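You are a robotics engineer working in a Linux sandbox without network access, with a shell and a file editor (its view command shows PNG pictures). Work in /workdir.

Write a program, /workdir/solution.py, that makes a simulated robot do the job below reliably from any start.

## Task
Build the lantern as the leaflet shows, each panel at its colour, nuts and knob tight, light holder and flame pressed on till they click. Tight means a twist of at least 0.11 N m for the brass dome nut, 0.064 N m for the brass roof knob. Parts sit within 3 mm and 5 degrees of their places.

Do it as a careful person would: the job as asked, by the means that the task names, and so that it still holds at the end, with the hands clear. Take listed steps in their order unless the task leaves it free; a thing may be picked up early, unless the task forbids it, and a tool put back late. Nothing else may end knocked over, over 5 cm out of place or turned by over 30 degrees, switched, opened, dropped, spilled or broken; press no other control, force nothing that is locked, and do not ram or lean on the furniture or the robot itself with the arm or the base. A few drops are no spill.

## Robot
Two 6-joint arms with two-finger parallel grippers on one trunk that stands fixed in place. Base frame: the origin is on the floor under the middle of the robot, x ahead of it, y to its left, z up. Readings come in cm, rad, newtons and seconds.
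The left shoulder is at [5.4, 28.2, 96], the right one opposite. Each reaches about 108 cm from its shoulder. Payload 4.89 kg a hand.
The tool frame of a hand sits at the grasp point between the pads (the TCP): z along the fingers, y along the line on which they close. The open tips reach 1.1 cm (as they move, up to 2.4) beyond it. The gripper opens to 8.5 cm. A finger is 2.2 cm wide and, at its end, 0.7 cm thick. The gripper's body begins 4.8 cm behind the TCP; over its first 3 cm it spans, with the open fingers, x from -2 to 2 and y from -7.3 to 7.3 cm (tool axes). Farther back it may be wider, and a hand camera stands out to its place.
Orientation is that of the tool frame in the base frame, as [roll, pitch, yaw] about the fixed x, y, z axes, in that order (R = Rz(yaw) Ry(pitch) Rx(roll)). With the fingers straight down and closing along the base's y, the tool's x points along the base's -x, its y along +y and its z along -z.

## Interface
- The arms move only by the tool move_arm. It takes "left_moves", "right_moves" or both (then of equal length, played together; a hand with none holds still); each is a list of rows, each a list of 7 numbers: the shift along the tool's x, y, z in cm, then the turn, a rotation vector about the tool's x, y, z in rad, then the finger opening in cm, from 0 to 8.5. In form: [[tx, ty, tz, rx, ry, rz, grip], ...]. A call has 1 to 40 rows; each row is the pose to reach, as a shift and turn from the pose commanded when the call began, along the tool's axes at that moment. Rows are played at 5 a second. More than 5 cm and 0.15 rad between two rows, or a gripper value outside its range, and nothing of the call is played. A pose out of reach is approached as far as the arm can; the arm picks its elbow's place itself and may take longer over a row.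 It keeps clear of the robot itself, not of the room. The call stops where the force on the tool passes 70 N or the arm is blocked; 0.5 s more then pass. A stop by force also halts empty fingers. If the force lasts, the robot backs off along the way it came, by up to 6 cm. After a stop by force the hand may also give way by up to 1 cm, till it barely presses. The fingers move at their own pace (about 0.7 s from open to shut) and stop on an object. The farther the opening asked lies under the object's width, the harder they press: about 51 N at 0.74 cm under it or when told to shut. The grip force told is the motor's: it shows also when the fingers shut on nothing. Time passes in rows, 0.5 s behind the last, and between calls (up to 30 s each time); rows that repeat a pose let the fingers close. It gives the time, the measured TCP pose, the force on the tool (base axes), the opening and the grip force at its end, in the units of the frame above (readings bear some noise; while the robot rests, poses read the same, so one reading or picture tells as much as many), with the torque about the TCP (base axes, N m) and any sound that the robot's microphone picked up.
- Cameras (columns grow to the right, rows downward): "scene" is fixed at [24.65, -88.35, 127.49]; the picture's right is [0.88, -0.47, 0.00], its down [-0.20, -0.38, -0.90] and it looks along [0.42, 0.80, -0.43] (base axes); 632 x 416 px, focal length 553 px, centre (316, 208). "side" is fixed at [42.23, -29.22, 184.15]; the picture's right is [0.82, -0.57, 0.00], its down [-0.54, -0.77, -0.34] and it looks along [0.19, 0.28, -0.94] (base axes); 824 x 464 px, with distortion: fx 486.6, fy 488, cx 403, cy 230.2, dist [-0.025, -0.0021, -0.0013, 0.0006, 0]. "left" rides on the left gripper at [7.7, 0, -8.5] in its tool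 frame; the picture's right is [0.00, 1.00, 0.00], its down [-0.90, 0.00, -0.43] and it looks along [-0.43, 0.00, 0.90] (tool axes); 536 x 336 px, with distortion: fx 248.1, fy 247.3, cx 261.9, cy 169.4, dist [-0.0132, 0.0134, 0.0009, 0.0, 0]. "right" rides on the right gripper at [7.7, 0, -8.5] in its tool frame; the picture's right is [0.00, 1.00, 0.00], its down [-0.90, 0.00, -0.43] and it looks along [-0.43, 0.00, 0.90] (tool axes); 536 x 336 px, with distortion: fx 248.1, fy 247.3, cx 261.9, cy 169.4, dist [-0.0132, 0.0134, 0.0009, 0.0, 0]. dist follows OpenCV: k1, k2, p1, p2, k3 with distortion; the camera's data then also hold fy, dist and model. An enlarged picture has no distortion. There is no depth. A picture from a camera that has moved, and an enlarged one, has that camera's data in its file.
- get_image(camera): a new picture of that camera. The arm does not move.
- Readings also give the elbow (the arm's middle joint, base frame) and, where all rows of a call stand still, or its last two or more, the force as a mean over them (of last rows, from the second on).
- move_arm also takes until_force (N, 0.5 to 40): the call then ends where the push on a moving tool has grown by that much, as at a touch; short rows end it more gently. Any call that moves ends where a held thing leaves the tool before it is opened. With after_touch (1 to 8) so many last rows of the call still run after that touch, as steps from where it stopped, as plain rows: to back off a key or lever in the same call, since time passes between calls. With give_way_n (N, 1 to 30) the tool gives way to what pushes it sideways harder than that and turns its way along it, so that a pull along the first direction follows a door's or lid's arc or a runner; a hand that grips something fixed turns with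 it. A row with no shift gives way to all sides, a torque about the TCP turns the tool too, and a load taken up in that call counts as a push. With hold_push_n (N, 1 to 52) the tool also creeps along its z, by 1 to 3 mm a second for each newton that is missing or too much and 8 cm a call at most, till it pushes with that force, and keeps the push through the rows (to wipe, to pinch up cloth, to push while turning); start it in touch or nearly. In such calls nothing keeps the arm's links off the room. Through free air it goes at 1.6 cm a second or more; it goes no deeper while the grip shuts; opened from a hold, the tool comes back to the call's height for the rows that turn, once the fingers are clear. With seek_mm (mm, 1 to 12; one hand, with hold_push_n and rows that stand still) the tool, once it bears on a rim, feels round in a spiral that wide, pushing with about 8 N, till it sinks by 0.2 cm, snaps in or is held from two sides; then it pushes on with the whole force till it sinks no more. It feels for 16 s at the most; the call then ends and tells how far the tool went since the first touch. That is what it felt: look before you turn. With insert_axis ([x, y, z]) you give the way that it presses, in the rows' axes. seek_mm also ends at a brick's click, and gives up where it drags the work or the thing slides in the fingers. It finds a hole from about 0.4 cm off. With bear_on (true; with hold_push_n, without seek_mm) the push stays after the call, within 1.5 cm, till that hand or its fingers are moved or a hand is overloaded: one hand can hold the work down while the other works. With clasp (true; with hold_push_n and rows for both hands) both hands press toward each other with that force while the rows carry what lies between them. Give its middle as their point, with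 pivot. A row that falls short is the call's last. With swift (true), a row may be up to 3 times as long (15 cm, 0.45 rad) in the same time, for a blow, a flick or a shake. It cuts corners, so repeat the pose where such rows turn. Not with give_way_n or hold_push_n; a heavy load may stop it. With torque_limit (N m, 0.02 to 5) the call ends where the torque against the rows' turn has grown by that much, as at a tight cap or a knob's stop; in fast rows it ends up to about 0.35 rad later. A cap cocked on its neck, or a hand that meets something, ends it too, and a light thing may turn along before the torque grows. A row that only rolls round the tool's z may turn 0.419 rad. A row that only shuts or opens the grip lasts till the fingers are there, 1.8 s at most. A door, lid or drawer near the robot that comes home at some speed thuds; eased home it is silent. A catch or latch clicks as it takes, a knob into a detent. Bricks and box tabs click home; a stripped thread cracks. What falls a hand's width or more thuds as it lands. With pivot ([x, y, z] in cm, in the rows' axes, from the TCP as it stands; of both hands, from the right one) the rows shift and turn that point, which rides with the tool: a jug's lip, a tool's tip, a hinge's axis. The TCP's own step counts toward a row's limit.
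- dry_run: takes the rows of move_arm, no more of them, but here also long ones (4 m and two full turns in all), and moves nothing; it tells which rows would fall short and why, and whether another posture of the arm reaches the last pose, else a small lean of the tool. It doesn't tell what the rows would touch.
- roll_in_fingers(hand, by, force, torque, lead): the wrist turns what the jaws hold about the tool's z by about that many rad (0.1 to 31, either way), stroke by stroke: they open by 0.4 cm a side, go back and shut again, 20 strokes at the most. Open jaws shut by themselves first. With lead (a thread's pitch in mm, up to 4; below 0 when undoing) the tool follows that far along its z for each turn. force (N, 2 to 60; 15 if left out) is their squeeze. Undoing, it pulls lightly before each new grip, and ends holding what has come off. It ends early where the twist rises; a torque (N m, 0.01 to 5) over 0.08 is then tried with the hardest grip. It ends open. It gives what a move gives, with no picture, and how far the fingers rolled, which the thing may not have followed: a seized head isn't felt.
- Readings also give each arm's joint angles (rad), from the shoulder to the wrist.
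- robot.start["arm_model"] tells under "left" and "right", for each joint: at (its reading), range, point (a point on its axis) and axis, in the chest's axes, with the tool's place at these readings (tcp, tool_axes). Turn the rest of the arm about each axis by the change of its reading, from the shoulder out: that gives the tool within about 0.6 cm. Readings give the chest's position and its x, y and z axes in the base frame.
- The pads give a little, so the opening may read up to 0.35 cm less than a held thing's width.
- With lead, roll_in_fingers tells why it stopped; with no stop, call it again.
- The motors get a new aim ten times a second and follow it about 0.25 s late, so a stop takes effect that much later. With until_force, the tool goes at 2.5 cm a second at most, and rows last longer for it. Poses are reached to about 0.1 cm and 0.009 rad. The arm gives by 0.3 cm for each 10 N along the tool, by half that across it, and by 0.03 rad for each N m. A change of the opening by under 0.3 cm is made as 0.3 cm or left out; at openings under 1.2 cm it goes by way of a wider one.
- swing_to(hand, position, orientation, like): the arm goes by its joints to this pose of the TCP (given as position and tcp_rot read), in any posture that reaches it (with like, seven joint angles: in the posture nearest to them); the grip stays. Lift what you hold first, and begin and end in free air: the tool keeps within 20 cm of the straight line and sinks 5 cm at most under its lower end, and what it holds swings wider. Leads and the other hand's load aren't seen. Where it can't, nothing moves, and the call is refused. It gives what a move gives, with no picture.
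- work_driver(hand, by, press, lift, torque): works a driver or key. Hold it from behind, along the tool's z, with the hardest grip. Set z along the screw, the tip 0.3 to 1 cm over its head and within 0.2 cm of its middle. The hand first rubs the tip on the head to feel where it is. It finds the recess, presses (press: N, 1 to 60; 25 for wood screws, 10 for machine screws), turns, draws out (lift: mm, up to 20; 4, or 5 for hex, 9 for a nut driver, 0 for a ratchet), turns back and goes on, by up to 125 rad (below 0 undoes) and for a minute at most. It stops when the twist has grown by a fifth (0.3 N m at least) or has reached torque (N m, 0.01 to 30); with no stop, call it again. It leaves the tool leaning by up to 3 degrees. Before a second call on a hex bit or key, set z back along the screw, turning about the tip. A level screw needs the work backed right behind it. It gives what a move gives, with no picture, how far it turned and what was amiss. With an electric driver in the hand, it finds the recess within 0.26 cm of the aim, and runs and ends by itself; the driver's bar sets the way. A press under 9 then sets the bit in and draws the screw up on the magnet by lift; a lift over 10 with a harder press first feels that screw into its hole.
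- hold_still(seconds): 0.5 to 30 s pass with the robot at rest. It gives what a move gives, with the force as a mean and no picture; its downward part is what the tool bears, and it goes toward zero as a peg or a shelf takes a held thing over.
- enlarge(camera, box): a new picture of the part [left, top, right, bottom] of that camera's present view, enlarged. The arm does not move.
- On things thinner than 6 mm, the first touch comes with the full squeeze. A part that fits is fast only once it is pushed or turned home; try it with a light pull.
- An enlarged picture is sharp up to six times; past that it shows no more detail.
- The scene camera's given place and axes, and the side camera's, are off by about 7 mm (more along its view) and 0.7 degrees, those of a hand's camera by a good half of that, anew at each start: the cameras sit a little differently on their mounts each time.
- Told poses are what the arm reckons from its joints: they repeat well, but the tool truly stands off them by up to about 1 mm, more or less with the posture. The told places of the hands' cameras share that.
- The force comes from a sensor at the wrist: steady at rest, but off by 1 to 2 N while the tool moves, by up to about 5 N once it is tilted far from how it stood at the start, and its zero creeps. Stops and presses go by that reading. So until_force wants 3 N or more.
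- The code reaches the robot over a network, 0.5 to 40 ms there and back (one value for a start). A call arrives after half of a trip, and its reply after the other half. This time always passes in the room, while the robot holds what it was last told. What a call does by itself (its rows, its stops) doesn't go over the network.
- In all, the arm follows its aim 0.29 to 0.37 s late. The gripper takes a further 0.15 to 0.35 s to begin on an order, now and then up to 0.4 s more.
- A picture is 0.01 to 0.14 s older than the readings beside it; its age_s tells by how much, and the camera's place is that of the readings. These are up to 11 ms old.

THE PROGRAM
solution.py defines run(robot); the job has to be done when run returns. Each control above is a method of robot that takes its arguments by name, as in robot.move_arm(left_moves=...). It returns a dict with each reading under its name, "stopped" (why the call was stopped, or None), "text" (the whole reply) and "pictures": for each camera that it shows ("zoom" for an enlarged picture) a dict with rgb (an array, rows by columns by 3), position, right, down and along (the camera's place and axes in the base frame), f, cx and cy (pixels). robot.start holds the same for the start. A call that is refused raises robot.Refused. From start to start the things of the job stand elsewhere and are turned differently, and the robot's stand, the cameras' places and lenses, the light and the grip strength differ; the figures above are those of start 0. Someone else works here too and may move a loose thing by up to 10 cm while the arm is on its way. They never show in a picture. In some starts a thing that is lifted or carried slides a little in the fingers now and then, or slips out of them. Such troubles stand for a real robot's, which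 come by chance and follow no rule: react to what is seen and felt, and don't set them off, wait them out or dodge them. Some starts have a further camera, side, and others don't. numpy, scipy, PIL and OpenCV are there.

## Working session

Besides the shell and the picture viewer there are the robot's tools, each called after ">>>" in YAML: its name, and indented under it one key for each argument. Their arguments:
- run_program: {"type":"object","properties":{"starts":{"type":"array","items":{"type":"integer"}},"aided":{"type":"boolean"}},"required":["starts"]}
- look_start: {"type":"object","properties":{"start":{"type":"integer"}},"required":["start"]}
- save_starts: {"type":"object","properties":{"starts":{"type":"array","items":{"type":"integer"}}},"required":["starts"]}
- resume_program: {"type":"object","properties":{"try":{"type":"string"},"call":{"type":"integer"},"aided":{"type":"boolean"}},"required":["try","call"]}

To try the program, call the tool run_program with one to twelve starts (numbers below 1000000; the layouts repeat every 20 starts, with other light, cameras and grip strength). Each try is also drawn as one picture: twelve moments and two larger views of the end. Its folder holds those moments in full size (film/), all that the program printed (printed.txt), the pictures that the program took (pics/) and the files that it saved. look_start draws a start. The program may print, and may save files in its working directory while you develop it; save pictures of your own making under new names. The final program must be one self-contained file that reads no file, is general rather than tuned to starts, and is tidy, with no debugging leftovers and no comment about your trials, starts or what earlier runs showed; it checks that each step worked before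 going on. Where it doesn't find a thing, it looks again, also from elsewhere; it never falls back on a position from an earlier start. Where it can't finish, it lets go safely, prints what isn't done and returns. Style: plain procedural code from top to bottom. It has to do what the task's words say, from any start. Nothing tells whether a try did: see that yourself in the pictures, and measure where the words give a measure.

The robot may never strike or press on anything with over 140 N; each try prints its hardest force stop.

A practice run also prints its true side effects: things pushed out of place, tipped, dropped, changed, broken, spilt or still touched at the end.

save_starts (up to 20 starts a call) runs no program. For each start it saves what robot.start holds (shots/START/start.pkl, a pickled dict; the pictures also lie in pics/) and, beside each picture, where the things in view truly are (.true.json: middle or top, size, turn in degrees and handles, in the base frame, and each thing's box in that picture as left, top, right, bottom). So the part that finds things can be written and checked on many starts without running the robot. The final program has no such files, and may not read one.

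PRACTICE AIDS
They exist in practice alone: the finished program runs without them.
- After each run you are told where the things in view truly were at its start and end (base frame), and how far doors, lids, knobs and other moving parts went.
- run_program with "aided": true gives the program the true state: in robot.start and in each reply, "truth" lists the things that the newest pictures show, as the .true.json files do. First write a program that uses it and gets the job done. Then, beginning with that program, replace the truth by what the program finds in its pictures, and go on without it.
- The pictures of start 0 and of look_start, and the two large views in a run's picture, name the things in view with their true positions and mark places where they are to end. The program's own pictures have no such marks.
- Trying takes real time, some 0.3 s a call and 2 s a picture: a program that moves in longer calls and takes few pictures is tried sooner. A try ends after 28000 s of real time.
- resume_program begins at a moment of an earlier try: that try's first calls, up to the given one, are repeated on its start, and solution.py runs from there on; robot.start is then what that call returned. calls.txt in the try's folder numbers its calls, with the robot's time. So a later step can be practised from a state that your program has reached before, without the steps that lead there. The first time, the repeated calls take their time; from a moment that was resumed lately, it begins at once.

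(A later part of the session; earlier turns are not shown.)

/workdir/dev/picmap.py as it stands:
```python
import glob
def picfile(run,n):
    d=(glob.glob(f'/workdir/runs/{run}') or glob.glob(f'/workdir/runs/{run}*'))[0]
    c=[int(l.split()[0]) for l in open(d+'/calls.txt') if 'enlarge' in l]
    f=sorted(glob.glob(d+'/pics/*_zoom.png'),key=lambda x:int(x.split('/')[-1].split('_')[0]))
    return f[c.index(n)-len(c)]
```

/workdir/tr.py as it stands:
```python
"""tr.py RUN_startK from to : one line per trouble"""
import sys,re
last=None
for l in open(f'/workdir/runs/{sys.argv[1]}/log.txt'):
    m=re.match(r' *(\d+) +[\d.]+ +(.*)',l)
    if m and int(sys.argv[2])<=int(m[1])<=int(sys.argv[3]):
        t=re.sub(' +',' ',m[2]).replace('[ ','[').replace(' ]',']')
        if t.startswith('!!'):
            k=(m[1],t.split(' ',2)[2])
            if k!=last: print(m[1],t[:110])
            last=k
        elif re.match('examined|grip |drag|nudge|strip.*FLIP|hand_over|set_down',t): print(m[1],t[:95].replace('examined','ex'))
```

```bash
cd /workdir && grep -E "^ *(57[0-9]|62[0-9]|70[0-9]|71[01]) " runs/023_start53/res.txt | cut -c1-200; echo; for r in runs/02[13]_start*; do grep -A3 "straddle" $r/log.txt | grep -E "hold_push|did not close|u25" | cut -c1-150 | sed "s|^|$(basename $r) |"; done | head -90
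```

```text
 570 l n2  move [-0.11  0.03  0.  ] err mm [ 1.22 -0.11 -0.16] rot mrad [-4.  1. -8.] F [ 0.1  0.  -0.5] w 8.52 0N 
 571 l n8  move [ 0.03  0.18 -1.51] err mm [ 1.27 -0.85  3.77] rot mrad [-4.  1. -8.] F [-0.3  0.6  1.1] w 8.52 0N {'until_force': 3.0}
 572 l n2  move [0.  0.  0.1] err mm [ 1.14 -0.69  0.07] rot mrad [-4.  1. -8.] F [-0.1  0.1  0.2] w 8.52 0N 
 573 l n7  move [0.14 1.02 0.  ] err mm [ 0.85 -0.84  0.07] rot mrad [-4.  1. -8.] F [-0.4 -0.8 -0.2] w 8.52 0N 
 574 l n34 move [ 0.2   1.44 -0.48] err mm [ 1.69 -1.55  7.41] rot mrad [11. -5. -4.] F [ 0.1 -3.4  6.5] w 8.60 2N {'hold_push_n': np.float64(5.8)}
 575 l n3  move [0. 0. 0.] err mm [ 0.  -0.3  0.9] rot mrad [11. -5. -0.] F [-1.1 -4.6  8.3] w 8.44 7N 
 576 l n3  move [0. 0. 0.] err mm [0.6 0.9 2.1] rot mrad [11. -9.  1.] F [-0.1 -2.3 12. ] w 8.16 8N 
 577 l n3  move [0. 0. 0.] err mm [-1.   1.3 -1.5] rot mrad [ 4. -1. -6.] F [-1.5 -0.6  5.5] w 7.72 2N 
 578 r n3  move [0. 0. 0.] err mm [0.4 0.  0. ] rot mrad [-4.  4.  0.] F [-1.   0.4  0.5] w 8.48 0N 
 579 r n2  move [0. 0. 0.] err mm [0.4 0.  0. ] rot mrad [-4.  4.  0.] F [-0.7  0.2  0.6] w 8.48 0N 
 620 l n2  move [-0.16  0.02  0.  ] err mm [ 0.62 -0.64  0.02] rot mrad [-4. -5. -5.] F [-0.1  0.  -0.1] w 8.52 0N 
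 621 l n9  move [ 0.02  0.2  -1.71] err mm [ 0.38 -0.43  4.47] rot mrad [-6. -4. -7.] F [-0.6  0.3  0.8] w 8.52 0N {'until_force': 3.0}
 622 l n2  move [0.  0.  0.1] err mm [ 0.55 -0.11 -0.38] rot mrad [-4. -5. -5.] F [-0.4  0.  -0.3] w 8.52 0N 
 623 l n7  move [0.12 1.01 0.  ] err mm [ 0.44 -0.36  0.32] rot mrad [-6. -4. -5.] F [-0.4 -1.8 -0.3] w 8.52 0N 
 624 l n34 move [ 0.17  1.44 -0.49] err mm [ 0.63 -1.79  8.52] rot mrad [ 7. -5. -5.] F [ 0.4 -3.6  8.1] w 8.60 1N {'hold_push_n': np.float64(5.7)}
 625 l n3  move [0. 0. 0.] err mm [-0.1  0.   0.9] rot mrad [ 8. -3. -5.] F [-0.3 -3.8  8.3] w 8.40 7N 
 626 l n3  move [0. 0. 0.] err mm [0.2 1.2 1.7] rot mrad [12. -4. -5.] F [-2.5 -0.2 11.3] w 8.16 8N 
 627 l n3  move [0. 0. 0.] err mm [-0.4  1.5 -2. ] rot mrad [ 4. -3. -4.] F [ 0.2 -1.1  5.5] w 7.68 1N 
 628 r n3  move [0. 0. 0.] err mm [ 0.6 -0.1 -0.3] rot mrad [-2.  4.  0.] F [-1.2 -0.1  0.5] w 8.48 0N 
 629 r n2  move [0. 0. 0.] err mm [ 0.6 -0.1 -0.3] rot mrad [-2.  4.  0.] F [-1.3 -0.2  0.4] w 8.48 0N 
 700 l n12 move [ 12.2  -38.32 -14.56] err mm [-2.11 -0.82  0.93] rot mrad [ 0. -3. -4.] F [-0.3 -0.1 -0.2] w 8.52 0N 
 701 l n2  move [ 0.21  0.08 -0.09] err mm [ 0.59 -0.02 -0.07] rot mrad [ 0. -3. -4.] F [ 0.1 -0.3  0.2] w 8.52 0N 
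 702 l n6  move [  0.     0.   -16.62] err mm [ 0.49 -0.02  0.17] rot mrad [ 0. -3. -4.] F [0.3 0.2 0.6] w 8.52 0N 
 704 l n2  move [-0.09  0.09  0.  ] err mm [ 0.5  -0.3  -0.03] rot mrad [ 0. -3. -4.] F [ 0.1  0.1 -0.1] w 8.52 0N 
 705 l n9  move [-0.02 -0.17 -1.72] err mm [ 1.   -0.02  3.86] rot mrad [ 2. -3. -4.] F [-0.2 -0.2  0.9] w 8.52 0N {'until_force': 3.0}
 706 l n2  move [0.  0.  0.1] err mm [ 0.76 -0.5   0.03] rot mrad [ 0. -3. -4.] F [0.  0.  0.3] w 8.52 0N 
 707 l n7  move [-0.12 -1.02  0.  ] err mm [0.98 0.03 0.43] rot mrad [ 3. -3. -4.] F [0.2 0.7 2.7] w 8.52 0N 
 708 l n34 move [-0.17 -1.41 -0.41] err mm [ 1.07  0.87 -1.07] rot mrad [-6. -4. -5.] F [-0.8  3.2  7.9] w 8.68 3N {'hold_push_n': np.float64(8.7)}
 709 l n3  move [0. 0. 0.] err mm [ 1.47 -0.53  1.83] rot mrad [-20.  -5.  -7.] F [ 0.6  2.2 13.7] w 8.08 10N 
 710 l n3  move [0. 0. 0.] err mm [ 1.77 -0.63  2.03] rot mrad [-23.  -4.  -9.] F [-0.6  1.5 15.8] w 8.00 17N 

021_start35 1085 2035.6    move l {'hold_push_n': np.float64(6.4)} [61.5  -0.65 75.2 ] F [-0.1  2.   7.6] w 8.66 | 
021_start35 1217 2288.1    move l {'hold_push_n': np.float64(5.9)} [68.55 25.2  75.96] F [ 1.6 -2.   5.8] w 8.66 | 
021_start35 1264 2382.2    move l {'hold_push_n': np.float64(7.4)} [68.32 25.25 76.84] F [ 3.9 -0.9  7.8] w 8.55 | 
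021_start35 1313 2480.0    move l {'hold_push_n': np.float64(6.3)} [69.32 25.28 76.51] F [-3.6 -1.2  9.2] w 8.66 | 
021_start35 1315 2482.7 !! take the fingers did not close on the green
021_start35 1356 2568.2    move l {'hold_push_n': np.float64(6.8)} [68.74 25.43 76.85] F [ 3.3 -2.1  6.5] w 8.55 | 
021_start35 1400 2658.9    move l {'hold_push_n': np.float64(7.1)} [69.77 25.35 76.59] F [-3.9  0.7 10.2] w 8.66 | 
021_start35 1401 2660.6 !! take the fingers did not close on the green
021_start35 1401 2660.6 !! put_panel the fingers did not close on the green
021_start35 1443 2744.9    move l {'hold_push_n': np.float64(7.2)} [69.24 25.38 76.81] F [ 3.4 -2.2  8.7] w 8.58 | 
021_start37  555 1006.8    move l {'hold_push_n': np.float64(5.6)} [71.65 -5.75 75.59] F [-1.8  2.3  5.4] w 8.53 | 
021_start37  556 1008.1 !! take the fingers did not close on the blue
021_start37  556 1008.1 !! put_panel the fingers did not close on the blue
021_start37  593 1089.8    move l {'hold_push_n': np.float64(5.8)} [72.26 -7.62 75.58] F [-1.5  2.8  4.6] w 8.53 | 
021_start37  594 1091.1 !! take the fingers did not close on the blue
021_start37  594 1091.1 !! put_panel the fingers did not close on the blue
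021_start37  662 1249.1    move l {'hold_push_n': np.float64(6.4)} [ 71.15 -10.05  75.68] F [-4.8  5.7  5.7] w 8.56 | 
021_start37  663 1250.4 !! take the fingers did not close on the blue
021_start37  663 1250.4 !! put_panel the fingers did not close on the blue
021_start37  733 1415.0    move l {'hold_push_n': np.float64(5.7)} [ 71.64 -10.54  75.58] F [-3.3  5.8  4.7] w 8.56 | 
021_start37  734 1416.3 !! take the fingers did not close on the blue
021_start37  734 1416.3 !! put_panel the fingers did not close on the blue
021_start37  870 1703.2    move l {'hold_push_n': np.float64(6.8)} [77.41  2.4  75.75] F [-0.1 -3.8  7.6] w 8.68 | 
021_start37  993 1961.2    move l {'hold_push_n': np.float64(7.0)} [74.73 13.61 76.84] F [-0.9 -3.2  3.8] w 8.59 | 
021_start38  923 1643.3    move l {'hold_push_n': np.float64(7.5)} [73.1   6.29 77.03] F [ 0.6 -3.8  9.2] w 8.64 | 
021_start38 1063 1933.4    move l {'hold_push_n': np.float64(8.4)} [73.68  9.73 75.61] F [-0.6 -3.5  8.2] w 8.64 | 
021_start38 1237 2284.8    move l {'hold_push_n': np.float64(8.8)} [68.68 12.35 76.46] F [-0.1 -2.1  8.7] w 8.64 | 
021_start38 1687 3229.8    move l {'hold_push_n': np.float64(5.1)} [81.99 -7.76 75.67] F [-2.  -0.2  4.8] w 8.56 | 
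021_start44 1354 2419.8    move l {'hold_push_n': np.float64(5.7)} [68.18 19.25 76.88] F [ 0.6 -4.   3.7] w 8.56 | 
021_start44 1356 2422.2 !! take the fingers did not close on the green
021_start44 1405 2524.6    move l {'hold_push_n': np.float64(5.9)} [68.62 19.89 76.99] F [ 1.4 -4.5  2.1] w 8.6 | 
021_start45 1087 2327.8    move l {'hold_push_n': np.float64(6.8)} [81.14 -7.69 75.42] F [ 0.1 -1.1  5.7] w 8.64 | 
021_start47  793 1557.2    move l {'hold_push_n': np.float64(8.2)} [71.41 -5.55 75.18] F [-2.2  4.3  8.7] w 8.57 | 
021_start47  794 1559.1 !! take the fingers did not close on the blue
021_start47  794 1559.1 !! put_panel the fingers did not close on the blue
021_start47  849 1679.5    move l {'hold_push_n': np.float64(7.1)} [72.66 -7.34 75.2 ] F [-4.9  6.7  8.8] w 8.57 | 
021_start47  850 1681.3 !! take the fingers did not close on the blue
021_start47  850 1681.3 !! put_panel the fingers did not close on the blue
021_start47  947 1888.0    move l {'hold_push_n': np.float64(6.5)} [73.86 -7.04 75.23] F [-2.8  4.1  7.2] w 8.57 | 
021_start47  948 1889.7 !! take the fingers did not close on the blue
021_start47  948 1889.7 !! put_panel the fingers did not close on the blue
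021_start47 1113 2215.9    move l {'hold_push_n': np.float64(6.6)} [78.76 -6.86 75.72] F [-3.2  8.3  7.8] w 8.47 | 
021_start47 1114 2217.1 !! take the fingers did not close on the yellow
021_start47 1114 2217.1 !! put_panel the fingers did not close on the yellow
023_start48  492  888.1    move l {'hold_push_n': np.float64(6.7)} [86.11 10.92 75.62] F [-4.1 -0.5  6.6] w 8.55 | 
023_start48  495  892.6 !! take the fingers did not close on the blue
023_start48  495  892.6 !! put_panel the fingers did not close on the blue
023_start48  573 1039.6    move l {'hold_push_n': np.float64(6.2)} [88.95 17.13 76.1 ] F [ 0.  -0.8  8.3] w 8.66 | 
023_start53  574 1029.6    move l {'hold_push_n': np.float64(5.8)} [65.33 10.09 75.95] F [ 0.1 -3.4  6.5] w 8.6 | 
023_start53  577 1034.0 !! take the fingers did not close on the yellow
023_start53  577 1034.0 !! put_panel the fingers did not close on the yellow
023_start53  624 1119.5    move l {'hold_push_n': np.float64(5.7)} [68.35 11.9  76.04] F [ 0.4 -3.6  8.1] w 8.6 | 
023_start53  627 1124.0 !! take the fingers did not close on the yellow
023_start53  627 1124.0 !! put_panel the fingers did not close on the yellow
023_start53  708 1272.0    move l {'hold_push_n': np.float64(8.7)} [61.91  8.29 75.06] F [-0.8  3.2  7.9] w 8.68 | 
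023_start53  918 1646.5    move l {'hold_push_n': np.float64(5.8)} [78.87 25.82 75.69] F [0.3 0.9 6.2] w 8.68 | 
023_start54  363  674.5    move l {'hold_push_n': np.float64(6.0)} [81.67 -6.46 75.41] F [-1.7  0.7  4.9] w 8.65 | 
023_start56  471  886.5    move l {'hold_push_n': np.float64(6.3)} [81.12  3.54 75.6 ] F [-0.2  4.   6.2] w 8.56 | 
023_start56  474  890.5 !! take the fingers did not close on the yellow
023_start56  474  890.5 !! put_panel the fingers did not close on the yellow
023_start56  599 1124.4    move l {'hold_push_n': np.float64(6.5)} [75.28  3.54 75.61] F [0.7 3.6 4.8] w 8.53 | 
023_start56  603 1130.3 !! take the fingers did not close on the yellow
023_start56  646 1216.0    move l {'hold_push_n': np.float64(6.2)} [78.82  1.92 75.6 ] F [0.6 2.9 4.6] w 8.53 | 
023_start56  649 1220.0 !! take the fingers did not close on the yellow
023_start56  649 1220.0 !! put_panel the fingers did not close on the yellow
023_start57  332  639.1    move l {'hold_push_n': np.float64(6.5)} [71.6   1.62 76.67] F [1.  2.6 4.9] w 8.56 | 
023_start57  335  643.0 !! take the fingers did not close on the blue
023_start57  335  643.0 !! put_panel the fingers did not close on the blue
023_start57  404  787.2    move l {'hold_push_n': np.float64(6.5)} [68.63 -9.66 75.44] F [0.7 1.3 6.7] w 8.56 | 
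023_start57  442  862.7    move l {'hold_push_n': np.float64(6.8)} [ 66.3  -10.68  76.14] F [1.2 1.9 5.4] w 8.51 | 
023_start57  445  866.6 !! take the fingers did not close on the blue
023_start57  445  866.6 !! put_panel the fingers did not close on the blue
023_start57  477  932.4    move l {'hold_push_n': np.float64(7.4)} [ 66.85 -10.01  75.43] F [-3.1 -0.8  6.8] w 8.65 | 
023_start57  604 1198.3    move l {'hold_push_n': np.float64(8.2)} [67.4  -7.12 75.6 ] F [0.  2.7 7.6] w 8.51 | 
023_start57  607 1203.0 !! take the fingers did not close on the yellow
023_start57  607 1203.0 !! put_panel the fingers did not close on the yellow
023_start57  735 1439.6    move l {'hold_push_n': np.float64(7.9)} [67.25 -9.08 75.63] F [-0.5  4.   6.4] w 8.51 | 
023_start57  738 1443.9 !! take the fingers did not close on the yellow
023_start57  738 1443.9 !! put_panel the fingers did not close on the yellow
023_start57  783 1530.6    move l {'hold_push_n': np.float64(7.9)} [ 67.39 -11.21  75.6 ] F [-1.8  7.8  7.2] w 8.56 | 
023_start57  787 1537.3 !! take the fingers did not close on the yellow
023_start59  652 1247.4    move l {'hold_push_n': np.float64(5.8)} [94.23 15.6  75.69] F [-1.7  0.9  6.4] w 8.72 | 
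```

```bash
cd /workdir && cat src/vision.py | sed -n 60,195p; cat dev/ed.py
```

```text
def tints(view):
    """Log brightness and two log colour ratios of each pixel."""
    r, g, b = cv2.split(np.log(cv2.GaussianBlur(view['rgb'], (0, 0), 0.8) + 10))
    return cv2.merge([(r + g + b) / 3, r - g, g - b])


def likeness(view, surface):
    """Two pictures: one in which this kind of surface is higher than its surroundings, and where the colour suits it."""
    if surface not in view:
        light, u, v = cv2.split(tints(view) - S['grey', view['camera']])
        colour = np.hypot(u, v)
        if surface in ('white', 'black'):
            view[surface] = light * (1.2 if surface == 'white' else -2.0), ramp(colour, 0.3, 0.15)
        else:
            hue, width, faint = HUES[surface]
            off = np.abs(wrap(np.degrees(np.arctan2(v, u)) - hue, 360))
            bright = ramp(light + (2 * u + v) / 3, -0.4, -0.05) if surface == 'orange' else 1.0
            suits = ramp(colour, faint, 2 * faint) * ramp(off, width + min(width, 7), width) * bright
            view[surface] = suits, suits
    return view[surface]


def channel(view, surface):
    """A picture in which the edges of this kind of surface show as steps."""
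    if 'edges' not in view:
        r, g, b = cv2.split(cv2.GaussianBlur(view['rgb'], (0, 0), 0.8))
        light = 0.5 * np.log((r + g + b) / 3 + 12)
        warm, gold = (r - b) / (r + b + 16), (g - b) / (g + b + 16)
        view['edges'] = {'black': -light, 'hole': -light, 'wood': warm, 'brass': gold, 'orange': gold,
                         'any': cv2.merge([light, warm, gold])}
    return view['edges'].get(surface, view['edges']['any'])


def sample(image, uv):
    uv = np.asarray(uv, np.float32)
    return cv2.remap(image, uv[..., 0], uv[..., 1], cv2.INTER_LINEAR, borderMode=cv2.BORDER_REPLICATE)


def hull(uv):
    return cv2.convexHull(uv.astype(np.float32), returnPoints=False)[:, 0]


def inside(polygon, uv, margin):
    edge = np.roll(polygon, -1, 0) - polygon
    normal = np.c_[edge[:, 1], -edge[:, 0]] / (np.linalg.norm(edge, axis=1)[:, None] + 1e-9)
    return (uv @ normal.T - (polygon * normal).sum(1)).max(1) < margin


def outline(view, pieces, covers, T, spacing=4.0):
    """Points, in the part's frame, along the visible outline of convex pieces, with their outward picture normals."""
    def polygon(vertices):
        uv = to_pixels(view, apply(T, vertices))
        order = hull(uv)
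        return vertices[order], uv[order], apply(T, vertices[order])[:, 2]

    shapes = [polygon(p) for p in pieces]
    masks = [polygon(p)[1] for p in covers]
    height, width = view['rgb'].shape[:2]
    points, normals = [np.zeros((0, 3))], [np.zeros((0, 2))]
    for i, (P, uv, depth) in enumerate(shapes):
        edge = np.roll(uv, -1, 0) - uv
        length = np.linalg.norm(edge, axis=1) + 1e-9
        end = np.cumsum(length)
        s = np.arange(spacing / 2, end[-1], max(spacing, end[-1] / 300))
        k = np.searchsorted(end, s)
        t = (1 - (end[k] - s) / length[k])[:, None]
        j = (k + 1) % len(P)
        at = uv[k] + t * edge[k]
        t = t * depth[k, None] / (t * depth[k, None] + (1 - t) * depth[j, None])
        keep = (at > 4).all(1) & (at < (width - 5, height - 5)).all(1)
        for other in masks + [shape[1] for n, shape in enumerate(shapes) if n != i]:
            keep &= ~inside(other, at, 2.0)
        points.append((P[k] + t * (P[j] - P[k]))[keep])
        normals.append((np.c_[edge[k, 1], -edge[k, 0]] / length[k, None])[keep])
    return np.concatenate(points), np.concatenate(normals)


def edge_profiles(view, name, uv, normals, reach):
    """Strength of the step from inside to outside, at each offset along each normal."""
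    stride = max(1.0, reach / 14)
    t = np.arange(-np.ceil(reach / stride) - 2, np.ceil(reach / stride) + 3) * stride
    line = uv[:, None] + normals[:, None] * t[None, :, None]
    side = 1.3 * normals[:, None, ::-1] * (1, -1)
    value = sum(sample(channel(view, name), line + k * side) for k in (-1, 0, 1)) / 3
    step = (value[:, :-4] + 2 * value[:, 1:-3] - 2 * value[:, 3:-1] - value[:, 4:]) / 3
    return t[2:-2], np.linalg.norm(step, axis=2) if step.ndim == 3 else step


def edge_offsets(view, name, uv, normals, reach):
    t, step = edge_profiles(view, name, uv, normals, reach)
    k = np.argmax((np.maximum(step, 0) ** 0.7 * np.exp(-(t / reach) ** 2))[:, 1:-1], 1) + 1
    rows = np.arange(len(k))
    for _ in range(2):
        k = np.clip(k + np.argmax([step[rows, k + d] for d in (-1, 0, 1)], 0) - 1, 1, len(t) - 2)
    a, b, c = (step[rows, k + d] for d in (-1, 0, 1))
    peak = (b >= a) & (b >= c)
    return t[k] + np.clip((a - c) / (2 * np.minimum(a - 2 * b + c, -1e-6)), -0.5, 0.5) * (t[1] - t[0]), b * peak


def fit(model, place, spread, views, reaches=(0.4, 0.25, 0.15, 0.08, 0.05), x=None):
    """Fits parameters x, so that the model at place(x, view), in camera axes, lies on the edges in the views.

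    spread is how far each parameter is expected from zero. Returns x and the share of the outline that lies on an edge.
    """
    spread = np.asarray(spread, float)
    x = np.zeros(len(spread)) if x is None else np.array(x, float)
    share = 0.0
    for reach in reaches:
        J, miss, weight, tolerance = [], [], [], []
        for view in views:
            T = place(x, view)
            nudged = [place(x + 1e-4 * e, view) for e in np.eye(len(x))]
            hands = [apply(inv(T), cover) for cover in view.get('fingers', [])]
            for name, pieces, covers in model:
                P, N = outline(view, pieces, covers + hands, T)
                if len(P) < 3:
                    continue
                q = apply(T, P)
                uv = to_pixels(view, q)
                scale = view['f'] / np.median(q[:, 2])
                offset, strength = edge_offsets(view, name, uv, N, max(3.0, reach * scale))
                J.append(np.stack([((to_pixels(view, apply(M, P)) - uv) * N).sum(1) / 1e-4 for M in nudged], 1) / scale)
                miss.append(offset / scale)
                weight.append(np.clip((strength - 0.02) / 0.08, 0, 1))
                tolerance.append(np.full(len(P), max(0.025, 1.2 / scale)))
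        if not J:
            return x, 0.0
        J, miss, weight, tolerance = map(np.concatenate, (J, miss, weight, tolerance))
        dx = np.zeros(len(x))
        for width in np.geomspace(reach, reach / 5, 6):
            w = weight / (1 + ((miss - J @ dx) / np.maximum(width, tolerance / 2)) ** 2) ** 2 / (2 * tolerance) ** 2
            dx = np.linalg.solve(J.T @ (J * w[:, None]) + np.diag(spread ** -2.0), J.T @ (w * miss) - x / spread ** 2)
        x = x + dx
        share = float(np.mean((np.abs(miss - J @ dx) < tolerance) * np.minimum(1, 3 * weight)))
    return x, share
def sub(f,a,b,n=1):
    p='/workdir/'+(f if '/' in f else 'src/%s.py'%f); s=open(p).read()
    assert s.count(a)>=1,('missing',f,a[:70])
    assert n==0 or s.count(a)==n,('count',s.count(a),a[:70])
    open(p,'w').write(s.replace(a,b))
def redo(f,start,end,b):
    p='/workdir/'+(f if '/' in f else 'src/%s.py'%f); s=open(p).read()
    i=s.index(start); j=s.index(end,i+1) if end else len(s)
    open(p,'w').write(s[:i]+b+s[j:])
```

```bash
cd /workdir && cat src/parts.py; sed -n 1,168p src/detect.py
```

```text
# ---------------------------------------------------------------- the parts
# A model is a list of (surface, convex pieces, pieces that hide them); z runs up from the part's foot.

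TABLE, TRAY = 74.0, 74.6                                    # about where things stand
GROUND = (TABLE + TRAY) / 2
BASE_FLOOR, ROD_TOP, POST_HEIGHT, PANEL_HEIGHT, STRIP_HEIGHT = 1.8, 15.7, 12.0, 11.9, 0.9
POST_TOP = BASE_FLOOR + POST_HEIGHT
FRAME_TOP = POST_TOP + 1.0
ROOF_FOOT = FRAME_TOP - 0.74
CORNERS = [vec(5, 5, 0), vec(5, -5, 0), vec(-5, 5, 0), vec(-5, -5, 0)]
SIDES = {'blue': 0.0, 'pink': QUARTER, 'yellow': np.pi, 'green': -QUARTER}      # where each colour's tab faces
RODS = [lathe([(0.3, BASE_FLOOR), (0.3, ROD_TOP)], c, 8) for c in CORNERS]


def turned(piece, a):
    return piece @ rz(a).T


RIM = [turned(box((6.2, 7.0), 7.0, (0.4, 2.25)), a) for a in SIDES.values()]


def standing(turns=1, span=2 * np.pi):
    return [frame(R=rz(a)) for a in np.arange(turns) * span / turns]


def part_models():
    tab = np.r_[box((6.22, 7.03), 2.0, (2.25, 2.25)), box((7.03, 7.03), 2.0, (1.5, 1.5))]
    top = (POST_HEIGHT, POST_HEIGHT)
    notches = [box((0.5, 1.3), 0.3, top), box(0.3, (-1.3, -0.5), top)]
    models = {
        'base': [('wood', [box(7, 7, (0.4, 2.22))], RODS)] + [(c, [turned(tab, a)], RODS) for c, a in SIDES.items()],
        'holder': [('brass', [lathe([(2.26, 1.3)])], []), ('hole', [lathe([(0.47, 0.3)], sides=16)], [])],
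        'light': [('white', [lathe([(1.9, 0), (1.9, 2.3), (1.82, 2.38)])], [])],
        'flame': [('orange', [lathe([(0.62, 0), (0.62, 0.85), (0.65, 1.25), (0.4, 2.0), (0.05, 2.6)], sides=16)], [])],
        'rod': [('steel', [lathe([(0.26, -1.2), (0.26, -0.06), (0.205, 0)], sides=24)], [lathe([(0.4, -1.5), (0.4, -1.0)], sides=8)])],
        'post': [('wood', [box(1.1, 1.1, (0, POST_HEIGHT))], notches),
                 ('hole', [lathe([(0.32, POST_HEIGHT)], sides=16), box((0.59, 1.1), 0.21, top),
                           box(0.21, (-1.1, -0.59), top)], [box((1, 1.3), 0.4, top), box(0.4, (-1.3, -1), top)])],
        'top': [('wood', [box(7, 7, (0, 1))], [])],
        'frame': [('wood', [turned(box((3.19, 7), (-7, 3.19), (0, 1)), a) for a in SIDES.values()], []),
                  ('hole', [lathe([(0.35, 1)], c, 16) for c in CORNERS], [])],
        'nut': [('brass', [lathe([(0.876, 0), (0.876, 1.15), (0.75, 1.52), (0.4, 1.72), (0.05, 1.8)], sides=24)], [])],
        'roof': [('black', [np.r_[box(3.69, 3.69, (0.74, 0.98)), box(1.18, 1.18, (2.75, 2.75))],
                            box(1.18, 1.18, (2.75, 3.96))], [])],
        'knob': [('brass', [lathe([(0.76, 0), (0.76, 1.06)], sides=24),
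                            lathe([(0.7, 1.15), (1.1, 1.5), (1.1, 2.4), (0.9, 2.7), (0.55, 2.85)], sides=24)], [])]}
    models.update({colour: [(colour, [box(0.15, 4.3, (STRIP_HEIGHT, PANEL_HEIGHT))], [])] for colour in SIDES})
    return models


MODELS = part_models()
UNSEEN = {'holder': [lathe([(2.25, 0), (2.25, 1.38)])], 'roof': [box(3.1, 3.1, (0, 0.74)), lathe([(0.28, 3.96), (0.28, 4.85)], sides=8)],
          'light': [lathe([(0.25, 2.38), (0.25, 3.05)], sides=8)],
          **dict.fromkeys(SIDES, [box(0.15, 4.3, (0, STRIP_HEIGHT))])}      # pieces whose outline is of no use


def pieces_of(kind):
    return [piece for _, pieces, _ in MODELS[kind] for piece in pieces] + UNSEEN.get(kind, [])


def corners_of(kind):
    return np.concatenate(pieces_of(kind))


def middle(kind, T):
    points = corners_of(kind)
    return apply(T, (points.min(0) + points.max(0)) / 2)


def size_of(kind):
    return norm(np.ptp(corners_of(kind), axis=0)) / 2


def lowest(kind, T):
    return apply(T, corners_of(kind))[:, 2].min()


def turned_over(kind, T):
    """The pose, end for end, in which the part shows about the same outline as at T."""
    z = np.concatenate(MODELS[kind][0][1])[:, 2]
    return T @ frame((z.min() + z.max()) * UP, np.diag([1.0, -1.0, -1.0]))


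def lying(kind, tilts=(0.0,), turns=16, span=2 * np.pi, spin=0.0):
    """Poses of a part on its side, its head raised by each of the tilts."""
    tipped = [rot([0, QUARTER - tilt, 0]) @ rot([spin, 0, 0]) for tilt in tilts]
    return [T @ frame(-(corners_of(kind) @ R.T)[:, 2].min() * UP, R) for R in tipped for T in standing(turns, span)]


# How parts are laid out, how else they may lie after a fall, and how they may lean on something.
STANDING = {'base': standing(36), 'top': standing(12, QUARTER), 'frame': standing(12, QUARTER), 'post': standing(6, QUARTER),
            'roof': standing(9, QUARTER), **{kind: standing() for kind in ('holder', 'light', 'flame', 'nut', 'knob')},
            **{colour: [frame(R=rz(QUARTER)) @ T for T in standing(24, np.pi)] for colour in SIDES}}
LYING = {'flame': lying('flame', [-0.1]), 'nut': lying('nut', turns=12), 'knob': lying('knob', [0.19])}
FALLEN = {'light': lying('light', (0, -1.22), 12), 'post': lying('post', [0], 20, np.pi), 'roof': lying('roof', [-0.75], 24),
          'knob': lying('knob', [-QUARTER], 1), **{colour: lying(colour, [0], 20, np.pi) for colour in SIDES}}
ON_EDGE = {colour: lying(colour, [QUARTER], 24, np.pi, QUARTER) for colour in SIDES}
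PROPPED = {'post': lying('post', (0.25, 0.5, 0.8, 1.1, 1.35), 32),
           **{colour: [T for spin in (0, QUARTER) for T in lying(colour, (0.3, 0.6, 0.9, 1.25), 30, spin=spin)] for colour in SIDES}}
GRAIN = {'base': 0.35, 'top': 0.3, 'frame': 0.25, 'roof': 0.3, 'holder': 0.2, 'light': 0.2, 'post': 0.2, 'nut': 0.12,
         'knob': 0.12, 'flame': 0.12, **dict.fromkeys(SIDES, 0.3)}      # the detail at which each part is searched for


# ---------------------------------------------------------------- finding parts in a picture

def paint(shape, polygons):
    mask = np.zeros(shape, np.uint8)
    for uv in polygons:
        cv2.fillConvexPoly(mask, np.round(uv[hull(uv)] * 8).astype(np.int32), 1, shift=3)
    return mask


def seen(view, points):
    """Pixels of these points, and which of them are in the picture and not behind a finger."""
    if 'open' not in view:
        view['open'] = 1 - paint(view['rgb'].shape[:2], [to_pixels(view, piece) for piece in view['fingers']])
        view['open'][[0, -1]] = view['open'][:, [0, -1]] = 0
    uv = project(view, points)
    return uv, sample(view['open'], np.clip(uv, -9, 9999))


def ground(centre, half, grain, z):
    """A level grid of points; columns run along x and rows along y."""
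    n = int(half / grain)
    x, y = np.meshgrid(*[c + grain * np.arange(-n, n + 1) for c in centre[:2]])
    return np.dstack([x, y, np.full_like(x, z)])


def table_grey(views):
    """The tints of the bare table, which is the lighter of the common greys in front of the robot."""
    values = []
    for view in views:
        uv, valid = seen(view, ground((72, view['told'][1, 3]), 16, 0.5, TABLE))
        values.append(sample(tints(view), uv)[valid > 0])
    values = np.concatenate(values)
    tint = np.zeros(2)
    for spread in (0.2, 0.1, 0.06):
        greys = values[np.linalg.norm(values[:, 1:] - tint, axis=1) < spread]
        tint = np.median(greys[:, 1:], 0)
    return np.float32([np.percentile(greys[:, 0], 75), *tint])


def silhouette_scores(view, kind, poses, half):
    """How well the part's silhouette in each of these poses suits the view, for shifts of up to half."""
    grain, lens, centre = GRAIN[kind], eye(view)[:3, 3], middle(kind, poses[0])
    z, n = centre[2], int(half / grain)
    nothing = np.zeros((len(poses), 2 * n + 1, 2 * n + 1), np.float32)

    def flat(piece, T):
        ray = apply(T, piece) - lens
        return (lens[:2] + ray[:, :2] * (z - lens[2]) / np.minimum(ray[:, 2:], -1.0) - centre[:2]) / grain

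    extent = np.concatenate([flat(corners_of(kind), T) for T in poses])
    if np.abs(extent).max() > 150:
        return nothing
    low = np.floor(extent.min(0)) - 6
    width, height = (np.ceil(extent.max(0)) + 7 - low).astype(int)
    x, y = np.meshgrid(centre[0] + grain * (low[0] + np.arange(-n, width + n)), centre[1] + grain * (low[1] + np.arange(-n, height + n)))
    uv, valid = seen(view, np.dstack([x, y, np.full_like(x, z)]))
    valid = valid.astype(np.float32)
    layers = []
    for surface, pieces, _ in MODELS[kind]:
        if surface != 'hole':
            value, suits = (sample(image, uv) for image in likeness(view, surface))
            layers.append((pieces, [valid, valid * value, valid * value ** 2, valid * suits]))
    if layers[0][1][3].sum() * grain ** 2 < 0.15 * size_of(kind) ** 2:
        return nothing

    def means(planes, mask):
        count, *sums = (cv2.matchTemplate(plane, mask.astype(np.float32), cv2.TM_CCORR) for plane in planes)
        return count / max(mask.sum(), 1), *(total / np.maximum(count, 1) for total in sums)

    def score(T, pieces, planes):
        body = paint((height, width), [flat(piece, T) - low for piece in pieces])
        ring = cv2.dilate(body, cv2.getStructuringElement(cv2.MORPH_ELLIPSE, (9, 9))) - body
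        (in_view, a, a2, suits), (ring_in_view, b, b2) = means(planes, body), means(planes[:3], ring)
        scatter = np.sqrt(np.maximum(2 * (a2 + b2) - (a + b) ** 2, 0) + 0.3 ** 2)
        return (a - b) / scatter * ramp(suits, 0.1, 0.7) * ramp(np.minimum(in_view, ring_in_view), 0.3, 0.85)

    return np.array([np.mean([score(T, *layer) for layer in layers], 0) for T in poses], np.float32)


def match(views, kind, rests, p, half):
    """Tries the part in each of these rests, with its middle within half of over p. Returns the best (score, pose) pairs."""
    poses = [frame(p - middle(kind, T) * (1, 1, 0)) @ T for T in rests]
    scores = np.mean([silhouette_scores(view, kind, poses, half) for view in views], 0)
    best, which, n = scores.max(0), scores.argmax(0), len(scores[0]) // 2
    peaks = np.argwhere((best == cv2.dilate(best, np.ones((7, 7), np.uint8))) & (best > 0.25))
    found = [(float(best[i, j]), frame(GRAIN[kind] * vec(j - n, i - n, 0)) @ poses[which[i, j]]) for i, j in peaks]
    return sorted(found, key=lambda f: -f[0])


def detect(view, kind, rests, centre, radius):
    """Where, within radius of centre and on its level, the view seems to show this part; the likeliest first."""
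    cell = 8.0 if GRAIN[kind] < 0.25 else 12.0
    cells = ground(centre, radius + cell / 2, cell, centre[2])
    found = [f for c in cells[seen(view, cells)[1] > 0] for f in match([view], kind, rests, c, cell / 2 + 0.5)]
    kept = []
    for score, T in sorted(found, key=lambda f: -f[0]):
        if all(norm(middle(kind, T) - middle(kind, other)) > 10 * GRAIN[kind] for _, other in kept):
            kept.append((score, T))
    return kept


def measure(kind, guess, views, spread, reaches=(0.4, 0.25, 0.15, 0.08, 0.05)):
    """Refines a part's pose; spread gives the expected shifts and turns about its middle. Returns (share, pose)."""
    pivot = frame(middle(kind, guess))
    rest = inv(pivot) @ guess
    model = [(surface, pieces, covers + S['built'] * (kind == 'base')) for surface, pieces, covers in MODELS[kind]]
    x, share = fit(model, lambda x, view: inv(eye(view)) @ shifted(pivot, x) @ rest, spread, views, reaches)
    return share, shifted(pivot, x) @ rest


def by_notches(T, views):
    """A post's pose, turned by quarters so that its grooves are where its top shows notches."""
    patch, notches, weights = box(0.1, 0.08, (POST_HEIGHT, POST_HEIGHT)), [], []
    spots = np.array([turned(patch + (1.05 if k % 2 else 0.85, 0, 0), k * QUARTER / 2) for k in range(8)])
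    for view in views:
        shade = sample(tints(view), project(view, apply(T, spots))).mean(1)
        notches.append(np.minimum(0.5, np.linalg.norm(shade[::2] - np.median(shade[1::2], 0), axis=1)))
        behind = bearing(-apply(inv(T), eye(view)[:3, 3]))      # a rod may hide the side that is turned away
        weights.append(0.02 + (np.abs(wrap(np.arange(4) * QUARTER - behind)) > 0.55))
    notch = np.average(notches, 0, weights)
    return T @ frame(R=rz(QUARTER * np.argmax(notch + np.roll(notch, 1))))


def shows_bore(T, views):
    """Whether what seems a standing nut has its bore upward, which is a deeper gold than the face round it."""
    def gold(view, radii):
        return np.median(sample(channel(view, 'brass'), project(view, apply(T, lathe([(r, 1.8) for r in radii], sides=12))[None])))

    return np.mean([gold(view, (0.08, 0.2)) - gold(view, (0.45, 0.6)) for view in views]) > 0.12


def by_strip(colour, T, views):
    """A fallen panel's pose, turned end for end if need be, so that its black strip is at the foot."""
    def evidence(P):
        shades = []
        for view in views:
            facing = unit(eye(view)[:3, 3] - P[:3, 3]) @ P[:3, 0]
            uv, valid = seen(view, apply(P, [[(np.copysign(0.15, facing), y, z) for y in np.arange(-4, 4.1, 0.5)] for z in (0.6, 0.3, -0.3)]))
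            shades.append(sample(tints(view) - S['grey', view['camera']], uv)[:, valid.all(0) & (abs(facing) > 0.15)] * (1, 2, 2))
        inner, outer, beyond = np.concatenate(shades, 1)
        step = np.linalg.norm(outer - beyond, axis=1) - np.linalg.norm(outer - inner, axis=1)
        shows = 2 * np.percentile(step, 35) - 0.5 * np.median(inner[:, 0]) if len(step) else 0.5
        return shows + 0.3 * P[2, 2] - 2 * max(0.0, TABLE - 0.1 - lowest(colour, P))

    return max(T, turned_over(colour, T), key=evidence)


def agreement(kind, T, views):
    """How well the part's silhouette at T is filled with its colour, and free of it around."""
    return float(np.mean([max(0.0, silhouette_scores(view, kind, [T], GRAIN[kind] * 1.1).max()) for view in views]))


def room(view, centre, half, own=None):
    """A function that gives, for points near centre, the distance to anything in the view that is not bare top."""
    grain = half / 80
    grid = ground(centre, half, grain, centre[2])
    uv, valid = seen(view, grid)
    light, u, v = cv2.split(sample(tints(view) - S['grey', view['camera']], uv))
    taken = (np.hypot(u, v) > 0.17) | (light > 0.3) | (valid == 0)
    if own is not None:
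        mine = paint(view['open'].shape, [project(view, apply(own[1], piece)) for piece in pieces_of(own[0])])
        taken &= cv2.dilate(sample(mine, uv), np.ones((5, 5), np.uint8)) == 0
    taken = cv2.morphologyEx(taken.astype(np.uint8), cv2.MORPH_OPEN, np.ones((2, 2), np.uint8))
    taken |= paint(taken.shape, [(piece - grid[0, 0])[:, :2] / grain for piece in S['things'].values()])      # some are too grey to show
    distance = cv2.distanceTransform(1 - taken, cv2.DIST_L2, 5) - cv2.distanceTransform(taken, cv2.DIST_L2, 5)
    return lambda points: grain * sample(distance, (points[None, :, :2] - grid[0, 0, :2]) / grain)[0]
```

```bash
cd /workdir && cat dev/lib.py | cut -c1-220; python3 tr.py 023_start49 0 9999 | grep -i roof | head -40 | cut -c1-150; sed -n 1,58p src/vision.py
```

```text
import json,glob,os,pickle,sys
from scipy.optimize import least_squares
for _f in os.environ.get('PARTS','core motion vision parts detect').split():
    exec(open(f'/workdir/src/{_f}.py').read())
np.set_printoptions(suppress=True,linewidth=180,precision=3)
for c in ('left','right','scene','side'): S['fix',c]=np.eye(4); S['grey',c]=np.float32([4.9,-.04,.01])
exec(open('/workdir/dev/picmap.py').read())
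def load(run,n,cam):
    f=picfile(run,n) if run>'006' else glob.glob(f'/workdir/runs/{run}*/pics/{n:03d}_*.png')[0]
    p=json.load(open(f[:-4]+'.json')); p['rgb']=cv2.imread(f)[:,:,::-1].copy()
    return as_view(cam,p)
def draw(view,model,T,up=1):
    im=np.ascontiguousarray(cv2.resize(view['rgb'],None,fx=up,fy=up,interpolation=cv2.INTER_CUBIC).clip(0,255).astype('u1'))
    hands=[apply(inv(T),c) for c in view.get('fingers',[])]
    for name,pieces,covers in model:
        P,N=outline(view,pieces,covers+hands,T)
        for u in (to_pixels(view,apply(T,P))+.5)*up-.5:
            cv2.circle(im,(int(round(u[0]*16)),int(round(u[1]*16))),10,(0,255,255),-1,cv2.LINE_AA,4)
    return im
def sheet(ims,out='/tmp/a.png',cols=3):
    H=max(i.shape[0] for i in ims);W=max(i.shape[1] for i in ims)
    M=np.zeros((H*((len(ims)+cols-1)//cols),W*cols,3),'u1')
    for k,i in enumerate(ims): M[k//cols*H:k//cols*H+i.shape[0],k%cols*W:k%cols*W+i.shape[1]]=i
    cv2.imwrite(out,M[:,:,::-1])
def geofit(build,g0,views,place,gs,reaches=(.25,.15,.1,.06,.05)):
    """joint fit of geometry and pose: build(g)->model, place(g,view)->T"""
    g=np.array(g0,float); g0=g.copy()
    for reach in reaches:
        obs=[]
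        for v in views:
            T=place(g,v)
            for k,(name,pieces,covers) in enumerate(build(g)):
                P,N=outline(v,pieces,covers,T)
                if len(P)<3: continue
                q=apply(T,P);uv=to_pixels(v,q);sc=v['f']/np.median(q[:,2])
                o,s=edge_offsets(v,name,uv,N,max(3,reach*sc)); m=s>0.04
                obs.append((v,k,(uv+N*o[:,None])[m],sc))
        def res(g):
            M=build(g); out=[]
            for v,k,e,sc in obs:
                T=place(g,v); d=[]
                for p in M[k][1]:
                    uv=to_pixels(v,apply(T,p)); pg=uv[hull(uv)]; ed=np.roll(pg,-1,0)-pg
                    n=np.c_[ed[:,1],-ed[:,0]]/(np.linalg.norm(ed,axis=1)[:,None]+1e-9)
                    d.append((e@n.T-(pg*n).sum(1)).max(1))
                out.append(np.min(d,0)/sc/0.02)
            return np.concatenate(out+[(g-g0)/gs])
        r=least_squares(res,g,loss='cauchy',f_scale=max(.5,reach/.1),diff_step=None,max_nfev=15); g=r.x
    print('inl',np.mean(np.abs(r.fun)<1.25).round(2),'med',(np.median(np.abs(r.fun))*.2).round(3),'mm')
    return g
def views(run,s):
    V=pickle.load(open(glob.glob(f'/workdir/runs/{run}_start{s}/views.pkl')[0],'rb'))
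    for k,l in V.items():
        if k!='truth':
            for v in l: v['rgb']=v['rgb'].astype('f4')
    if 'survey' in V: S['grey','right']=table_grey(V['survey']); S['grey','left']=table_grey(V['lsurvey'])
    return V
def true(V,n,k=None):
    l=[frame([*t['centre'][:2],t['foot_top_z'][0]],rz(np.radians(t['yaw']+90))) for t in V['truth'] if n in t['name']]
    return l if k is None else l[k]
def ck(run,name='prep'):
    S.update(pickle.load(open(f'/workdir/runs/{run}/ck_{name}.pkl','rb')))
def lv(run,n,cam='right',w=8.5):
    v=load(run,n,cam); v['tool']=v['told']@inv(S['mount',cam])
    v['fingers']=[apply(inv(eye(v))@v['tool'],p) for p in finger_shapes(w)]; return v
def crop(im,c,r,out=400):
    return cv2.warpAffine(im,np.array([[out/2/r,0,out/2-c[0]*out/2/r],[0,out/2/r,out/2-c[1]*out/2/r]]),(out,out),flags=cv2.INTER_CUBIC)
1024 ex roof q 1.61 [79.21 -36.69 74.56] yaw -3.4 tilt 0.0
1036 !! INJECTED drop of roof at [74.11 -5.82 98.92]
1036 !! hover the roof slipped out of the fingers
1062 ex roof q 0.00 [74.25 -6.52 92.3] yaw 90.0 tilt 133.0
1066 ex roof q 0.00 [82.74 -6.78 77.86] yaw -135.0 tilt 133.0
1070 ex roof q 0.00 [80.54 -7.73 81.7] yaw -60.0 tilt 133.0
1074 ex roof q 0.00 [81.74 -7.43 79.3] yaw -60.0 tilt 133.0
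1080 ex roof q 0.00 [76.04 -4.73 79.3] yaw -60.0 tilt 133.0
1084 ex roof q 0.00 [75.61 -3.88 81.7] yaw 75.0 tilt 133.0
1088 ex roof q 0.70 [78.22 -2.38 74.73] yaw 13.5 tilt 21.3
1092 ex roof q 0.00 [75.15 -7.4 88.74] yaw 20.0 tilt 0.0
1096 ex roof q 0.64 [76.68 -2.18 74.49] yaw 23.9 tilt 0.0
1100 ex roof q 0.00 [73.5 4.67 74.3] yaw 10.0 tilt 0.0
1106 ex roof q 0.72 [74.12 -9.18 92.83] yaw -77.3 tilt 142.2
1110 ex roof q 0.00 [79.96 -9.83 81.7] yaw -120.0 tilt 133.0
1114 ex roof q 0.56 [79.64 -12.28 77.95] yaw -73.8 tilt 133.9
1118 ex roof q 0.69 [77.87 -16.45 78.51] yaw 91.6 tilt 123.7
1122 ex roof q 0.00 [78.08 -4.19 77.86] yaw -165.0 tilt 133.0
1126 ex roof q 0.00 [82.02 -9.8 79.3] yaw -0.0 tilt 133.0
1130 ex roof q 0.00 [74.1 -5.83 93.61] yaw 12.2 tilt 0.0
1136 ex roof q 1.10 [63.29 -18.63 74.11] yaw -0.7 tilt 0.0
1142 ex roof q 0.72 [107.89 -27.85 77.6] yaw 88.7 tilt 129.9
1148 ex roof q 0.00 [107.59 -29.34 77.86] yaw 180.0 tilt 133.0
1154 ex roof q 0.76 [86.73 -40.18 74.08] yaw 0.1 tilt 10.4
1158 ex roof q 1.12 [63.31 -18.62 74.08] yaw -0.7 tilt 0.0
1164 !! take the fingers did not close on the roof
1182 ex roof q 1.12 [63.28 -18.64 74.09] yaw -0.6 tilt 0.0
1188 !! take the fingers did not close on the roof
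1206 ex roof q 1.11 [63.28 -18.69 74.11] yaw -0.6 tilt 0.0
1214 ex roof q 0.00 [43.21 -16.54 77.86] yaw 180.0 tilt 133.0
1220 ex roof q 1.12 [63.29 -18.63 74.09] yaw -0.6 tilt 0.0
1226 ex roof q 0.86 [86.83 -40.72 73.63] yaw 0.6 tilt 0.0
1230 ex roof q 0.62 [56.66 -59.78 73.95] yaw -0.1 tilt 0.0
1236 ex roof q 0.85 [86.65 -40.2 73.9] yaw -0.6 tilt 0.0
1240 ex roof q 1.12 [63.3 -18.61 74.15] yaw -0.6 tilt 0.0
1246 ex roof q 1.23 [91.2 -25.49 78.27] yaw 19.6 tilt 129.3
1252 ex roof q 0.76 [109.31 -26.9 77.54] yaw 90.1 tilt 129.4
1258 ex roof q 0.00 [80.3 -1.76 81.7] yaw -45.0 tilt 133.0
1262 ex roof q 0.00 [81.73 -0.84 79.3] yaw -60.0 tilt 133.0
1266 ex roof q 0.00 [82.91 -0.49 77.86] yaw -60.0 tilt 133.0


# ---------------------------------------------------------------- pictures and outline fitting

def as_view(camera, picture):
    axes = np.array([picture['right'], picture['down'], picture['along']], float).T
    told = frame(picture['position'], Rotation.from_matrix(axes).as_matrix())
    return {'camera': camera, 'told': told, 'f': picture['f'], 'centre': vec(picture['cx'], picture['cy']) - 0.5,
            'rgb': np.asarray(picture['rgb'], np.float32)}


def look(hand, target=None, radius=None, past_load=True):
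    """A picture from a hand's camera: all of its view, or enlarged to show this radius round the target."""
    lens = S['lens', hand]
    height, width = lens['rgb'].shape[:2]
    window = [0, 0, width, height]
    if target is not None:
        q = apply(inv(tcp(hand) @ S['mount', hand] @ S['fix', hand]), target)
        half = np.clip(radius * lens['f'] / max(q[2], 1.0), height / 12, height / 2) * vec(width / height, 1)
        middle = np.clip(to_pixels(lens, q), half, (width, height) - half)
        window = [int(round(c)) for c in (*(middle - half), *(middle + half))]
    view = as_view(hand, S['robot'].enlarge(camera=hand, box=window)['pictures']['zoom'])
    view['tool'] = view['told'] @ inv(S['mount', hand])
    hiding = finger_shapes(opening(hand))
    if past_load and S['held', hand]:
        kind, H = S['held', hand]
        hiding += [apply(H, piece) for piece in pieces_of(kind)]
    view['fingers'] = [apply(inv(eye(view)) @ view['tool'], piece) for piece in hiding]
    return view


def eye(view):
    """True pose of the camera that took this view."""
    return view['told'] @ S['fix', view['camera']]


def to_pixels(view, q):
    return q[..., :2] / np.maximum(q[..., 2:], 0.5) * view['f'] + view['centre']


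def project(view, p):
    return to_pixels(view, apply(inv(eye(view)), p))


def on_level(view, uv, z):
    """Where the rays through these pixels meet the level plane at height z."""
    E = eye(view)
    xy = (np.asarray(uv, float) - view['centre']) / view['f']
    ray = np.concatenate([xy, np.ones_like(xy[..., :1])], -1) @ E[:3, :3].T
    return E[:3, 3] + ray * ((z - E[2, 3]) / np.minimum(ray[..., 2:], -1e-3))


HUES = {'wood': (44, 14, 0.11), 'orange': (65, 5, 0.3), 'brass': (75, 11, 0.22), 'yellow': (76, 12, 0.15),
        'green': (115, 28, 0.1), 'pink': (-5, 18, 0.1), 'blue': (-155, 35, 0.08)}     # hue, its spread, least strength


def ramp(x, low, high):
    return np.clip((x - low) / (high - low), 0, 1)
```

```bash
cd /workdir && cat lastex.py | cut -c1-200; N=2 python3 lastex.py 023_start49:1062 023_start49:1092 023_start49:1136; python3 lg.py 023_start49 1056 1062 | cut -c1-170; python3 lg.py 023_start49 1089 1092 | cut -c1-170
```

```text
"""lastex.py RUN_startK:call ... : the pictures of the last examine before that call -> /tmp/a.png"""
import sys,re,cv2,numpy as np,os
exec(open('/workdir/dev/picmap.py').read())
T=[]
for a in sys.argv[1:]:
    run,c=a.split(':'); c=int(c)
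    ex=[int(l.split()[0]) for l in open(f'/workdir/runs/{run}/log.txt') if ' examined ' in l and int(l.split()[0])<=c][-1]
    cs=[int(l.split()[0]) for l in open(f'/workdir/runs/{run}/calls.txt') if 'enlarge' in l and int(l.split()[0])<=ex][-int(os.environ.get('N',1)):]
    for n in cs:
        t=cv2.resize(cv2.imread(picfile(run,n)),(430,270)); cv2.putText(t,f'{run[4:]} {n}',(3,16),0,.55,(0,255,255),2); T.append(t)
C=min(3,len(T)); T+=[T[0]*0]*(-len(T)%C)
cv2.imwrite('/tmp/a.png',np.vstack([np.hstack(T[i:i+C]) for i in range(0,len(T),C)]))
1056 2420.9 meas #348 frame n2 sh 0.52 [74.54 -3.5 87.67] yaw 12.3 tilt 0.0 TRUE [74.6, -3.5] z87.8 y13.0 t0
1056 2420.9 locate roof
1058 2424.1 detect roof z74.3 0.60(84,-6)t132 0.41(80,3) 0.41(77,-10)t132 0.40(77,2)t132 0.39(80,-7)t132
1058 2424.1 detect roof z75.7 0.52(81,-6)t132 0.42(77,-10)t132 0.41(77,1) 0.41(80,2) 0.32(80,-3)t132
1058 2424.1 detect roof z78.1 0.54(80,-6)t132 0.50(76,1)t132 0.40(76,-9)t132
1058 2424.1 detect roof z88.7 0.62(74,-8)t132
1062 2431.2 meas #349 roof n2 sh 0.17 [75.78 -7.91 88.92] yaw 30.9 tilt 0.8 TRUE [74.7, -5.8] z88.8 y-66.0 t0 ag 0.48
1062 2431.2 meas #350 roof n2 sh 0.22 [75.56 -7.74 89.05] yaw 35.6 tilt 11.7 TRUE [74.7, -5.8] z88.8 y-66.0 t0 ag 0.49
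1062 2431.2 meas #351 roof n2 sh 0.23 [73.17 -8.32 92.07] yaw 168.4 tilt 128.6 TRUE [74.7, -5.8] z88.8 y-66.0 t0 ag 0.40
1062 2431.2 examined roof q 0.00 [74.25 -6.52 92.3] yaw 90.0 tilt 133.0
1092 2484.0 meas #363 roof n2 sh 0.17 [75.13 -7.41 88.99] yaw 31.1 tilt 0.3 TRUE [74.4, -5.8] z88.8 y-66.0 t0 ag 0.46
1092 2484.0 meas #364 roof n2 sh 0.17 [75.53 -7.41 88.91] yaw 33.3 tilt 8.4 TRUE [74.4, -5.8] z88.8 y-66.0 t0 ag 0.49
1092 2484.0 meas #365 roof n2 sh 0.19 [73.54 -7.43 92.31] yaw 166.4 tilt 133.3 TRUE [74.4, -5.8] z88.8 y-66.0 t0 ag 0.42
1092 2484.0 examined roof q 0.00 [75.15 -7.4 88.74] yaw 20.0 tilt 0.0
```

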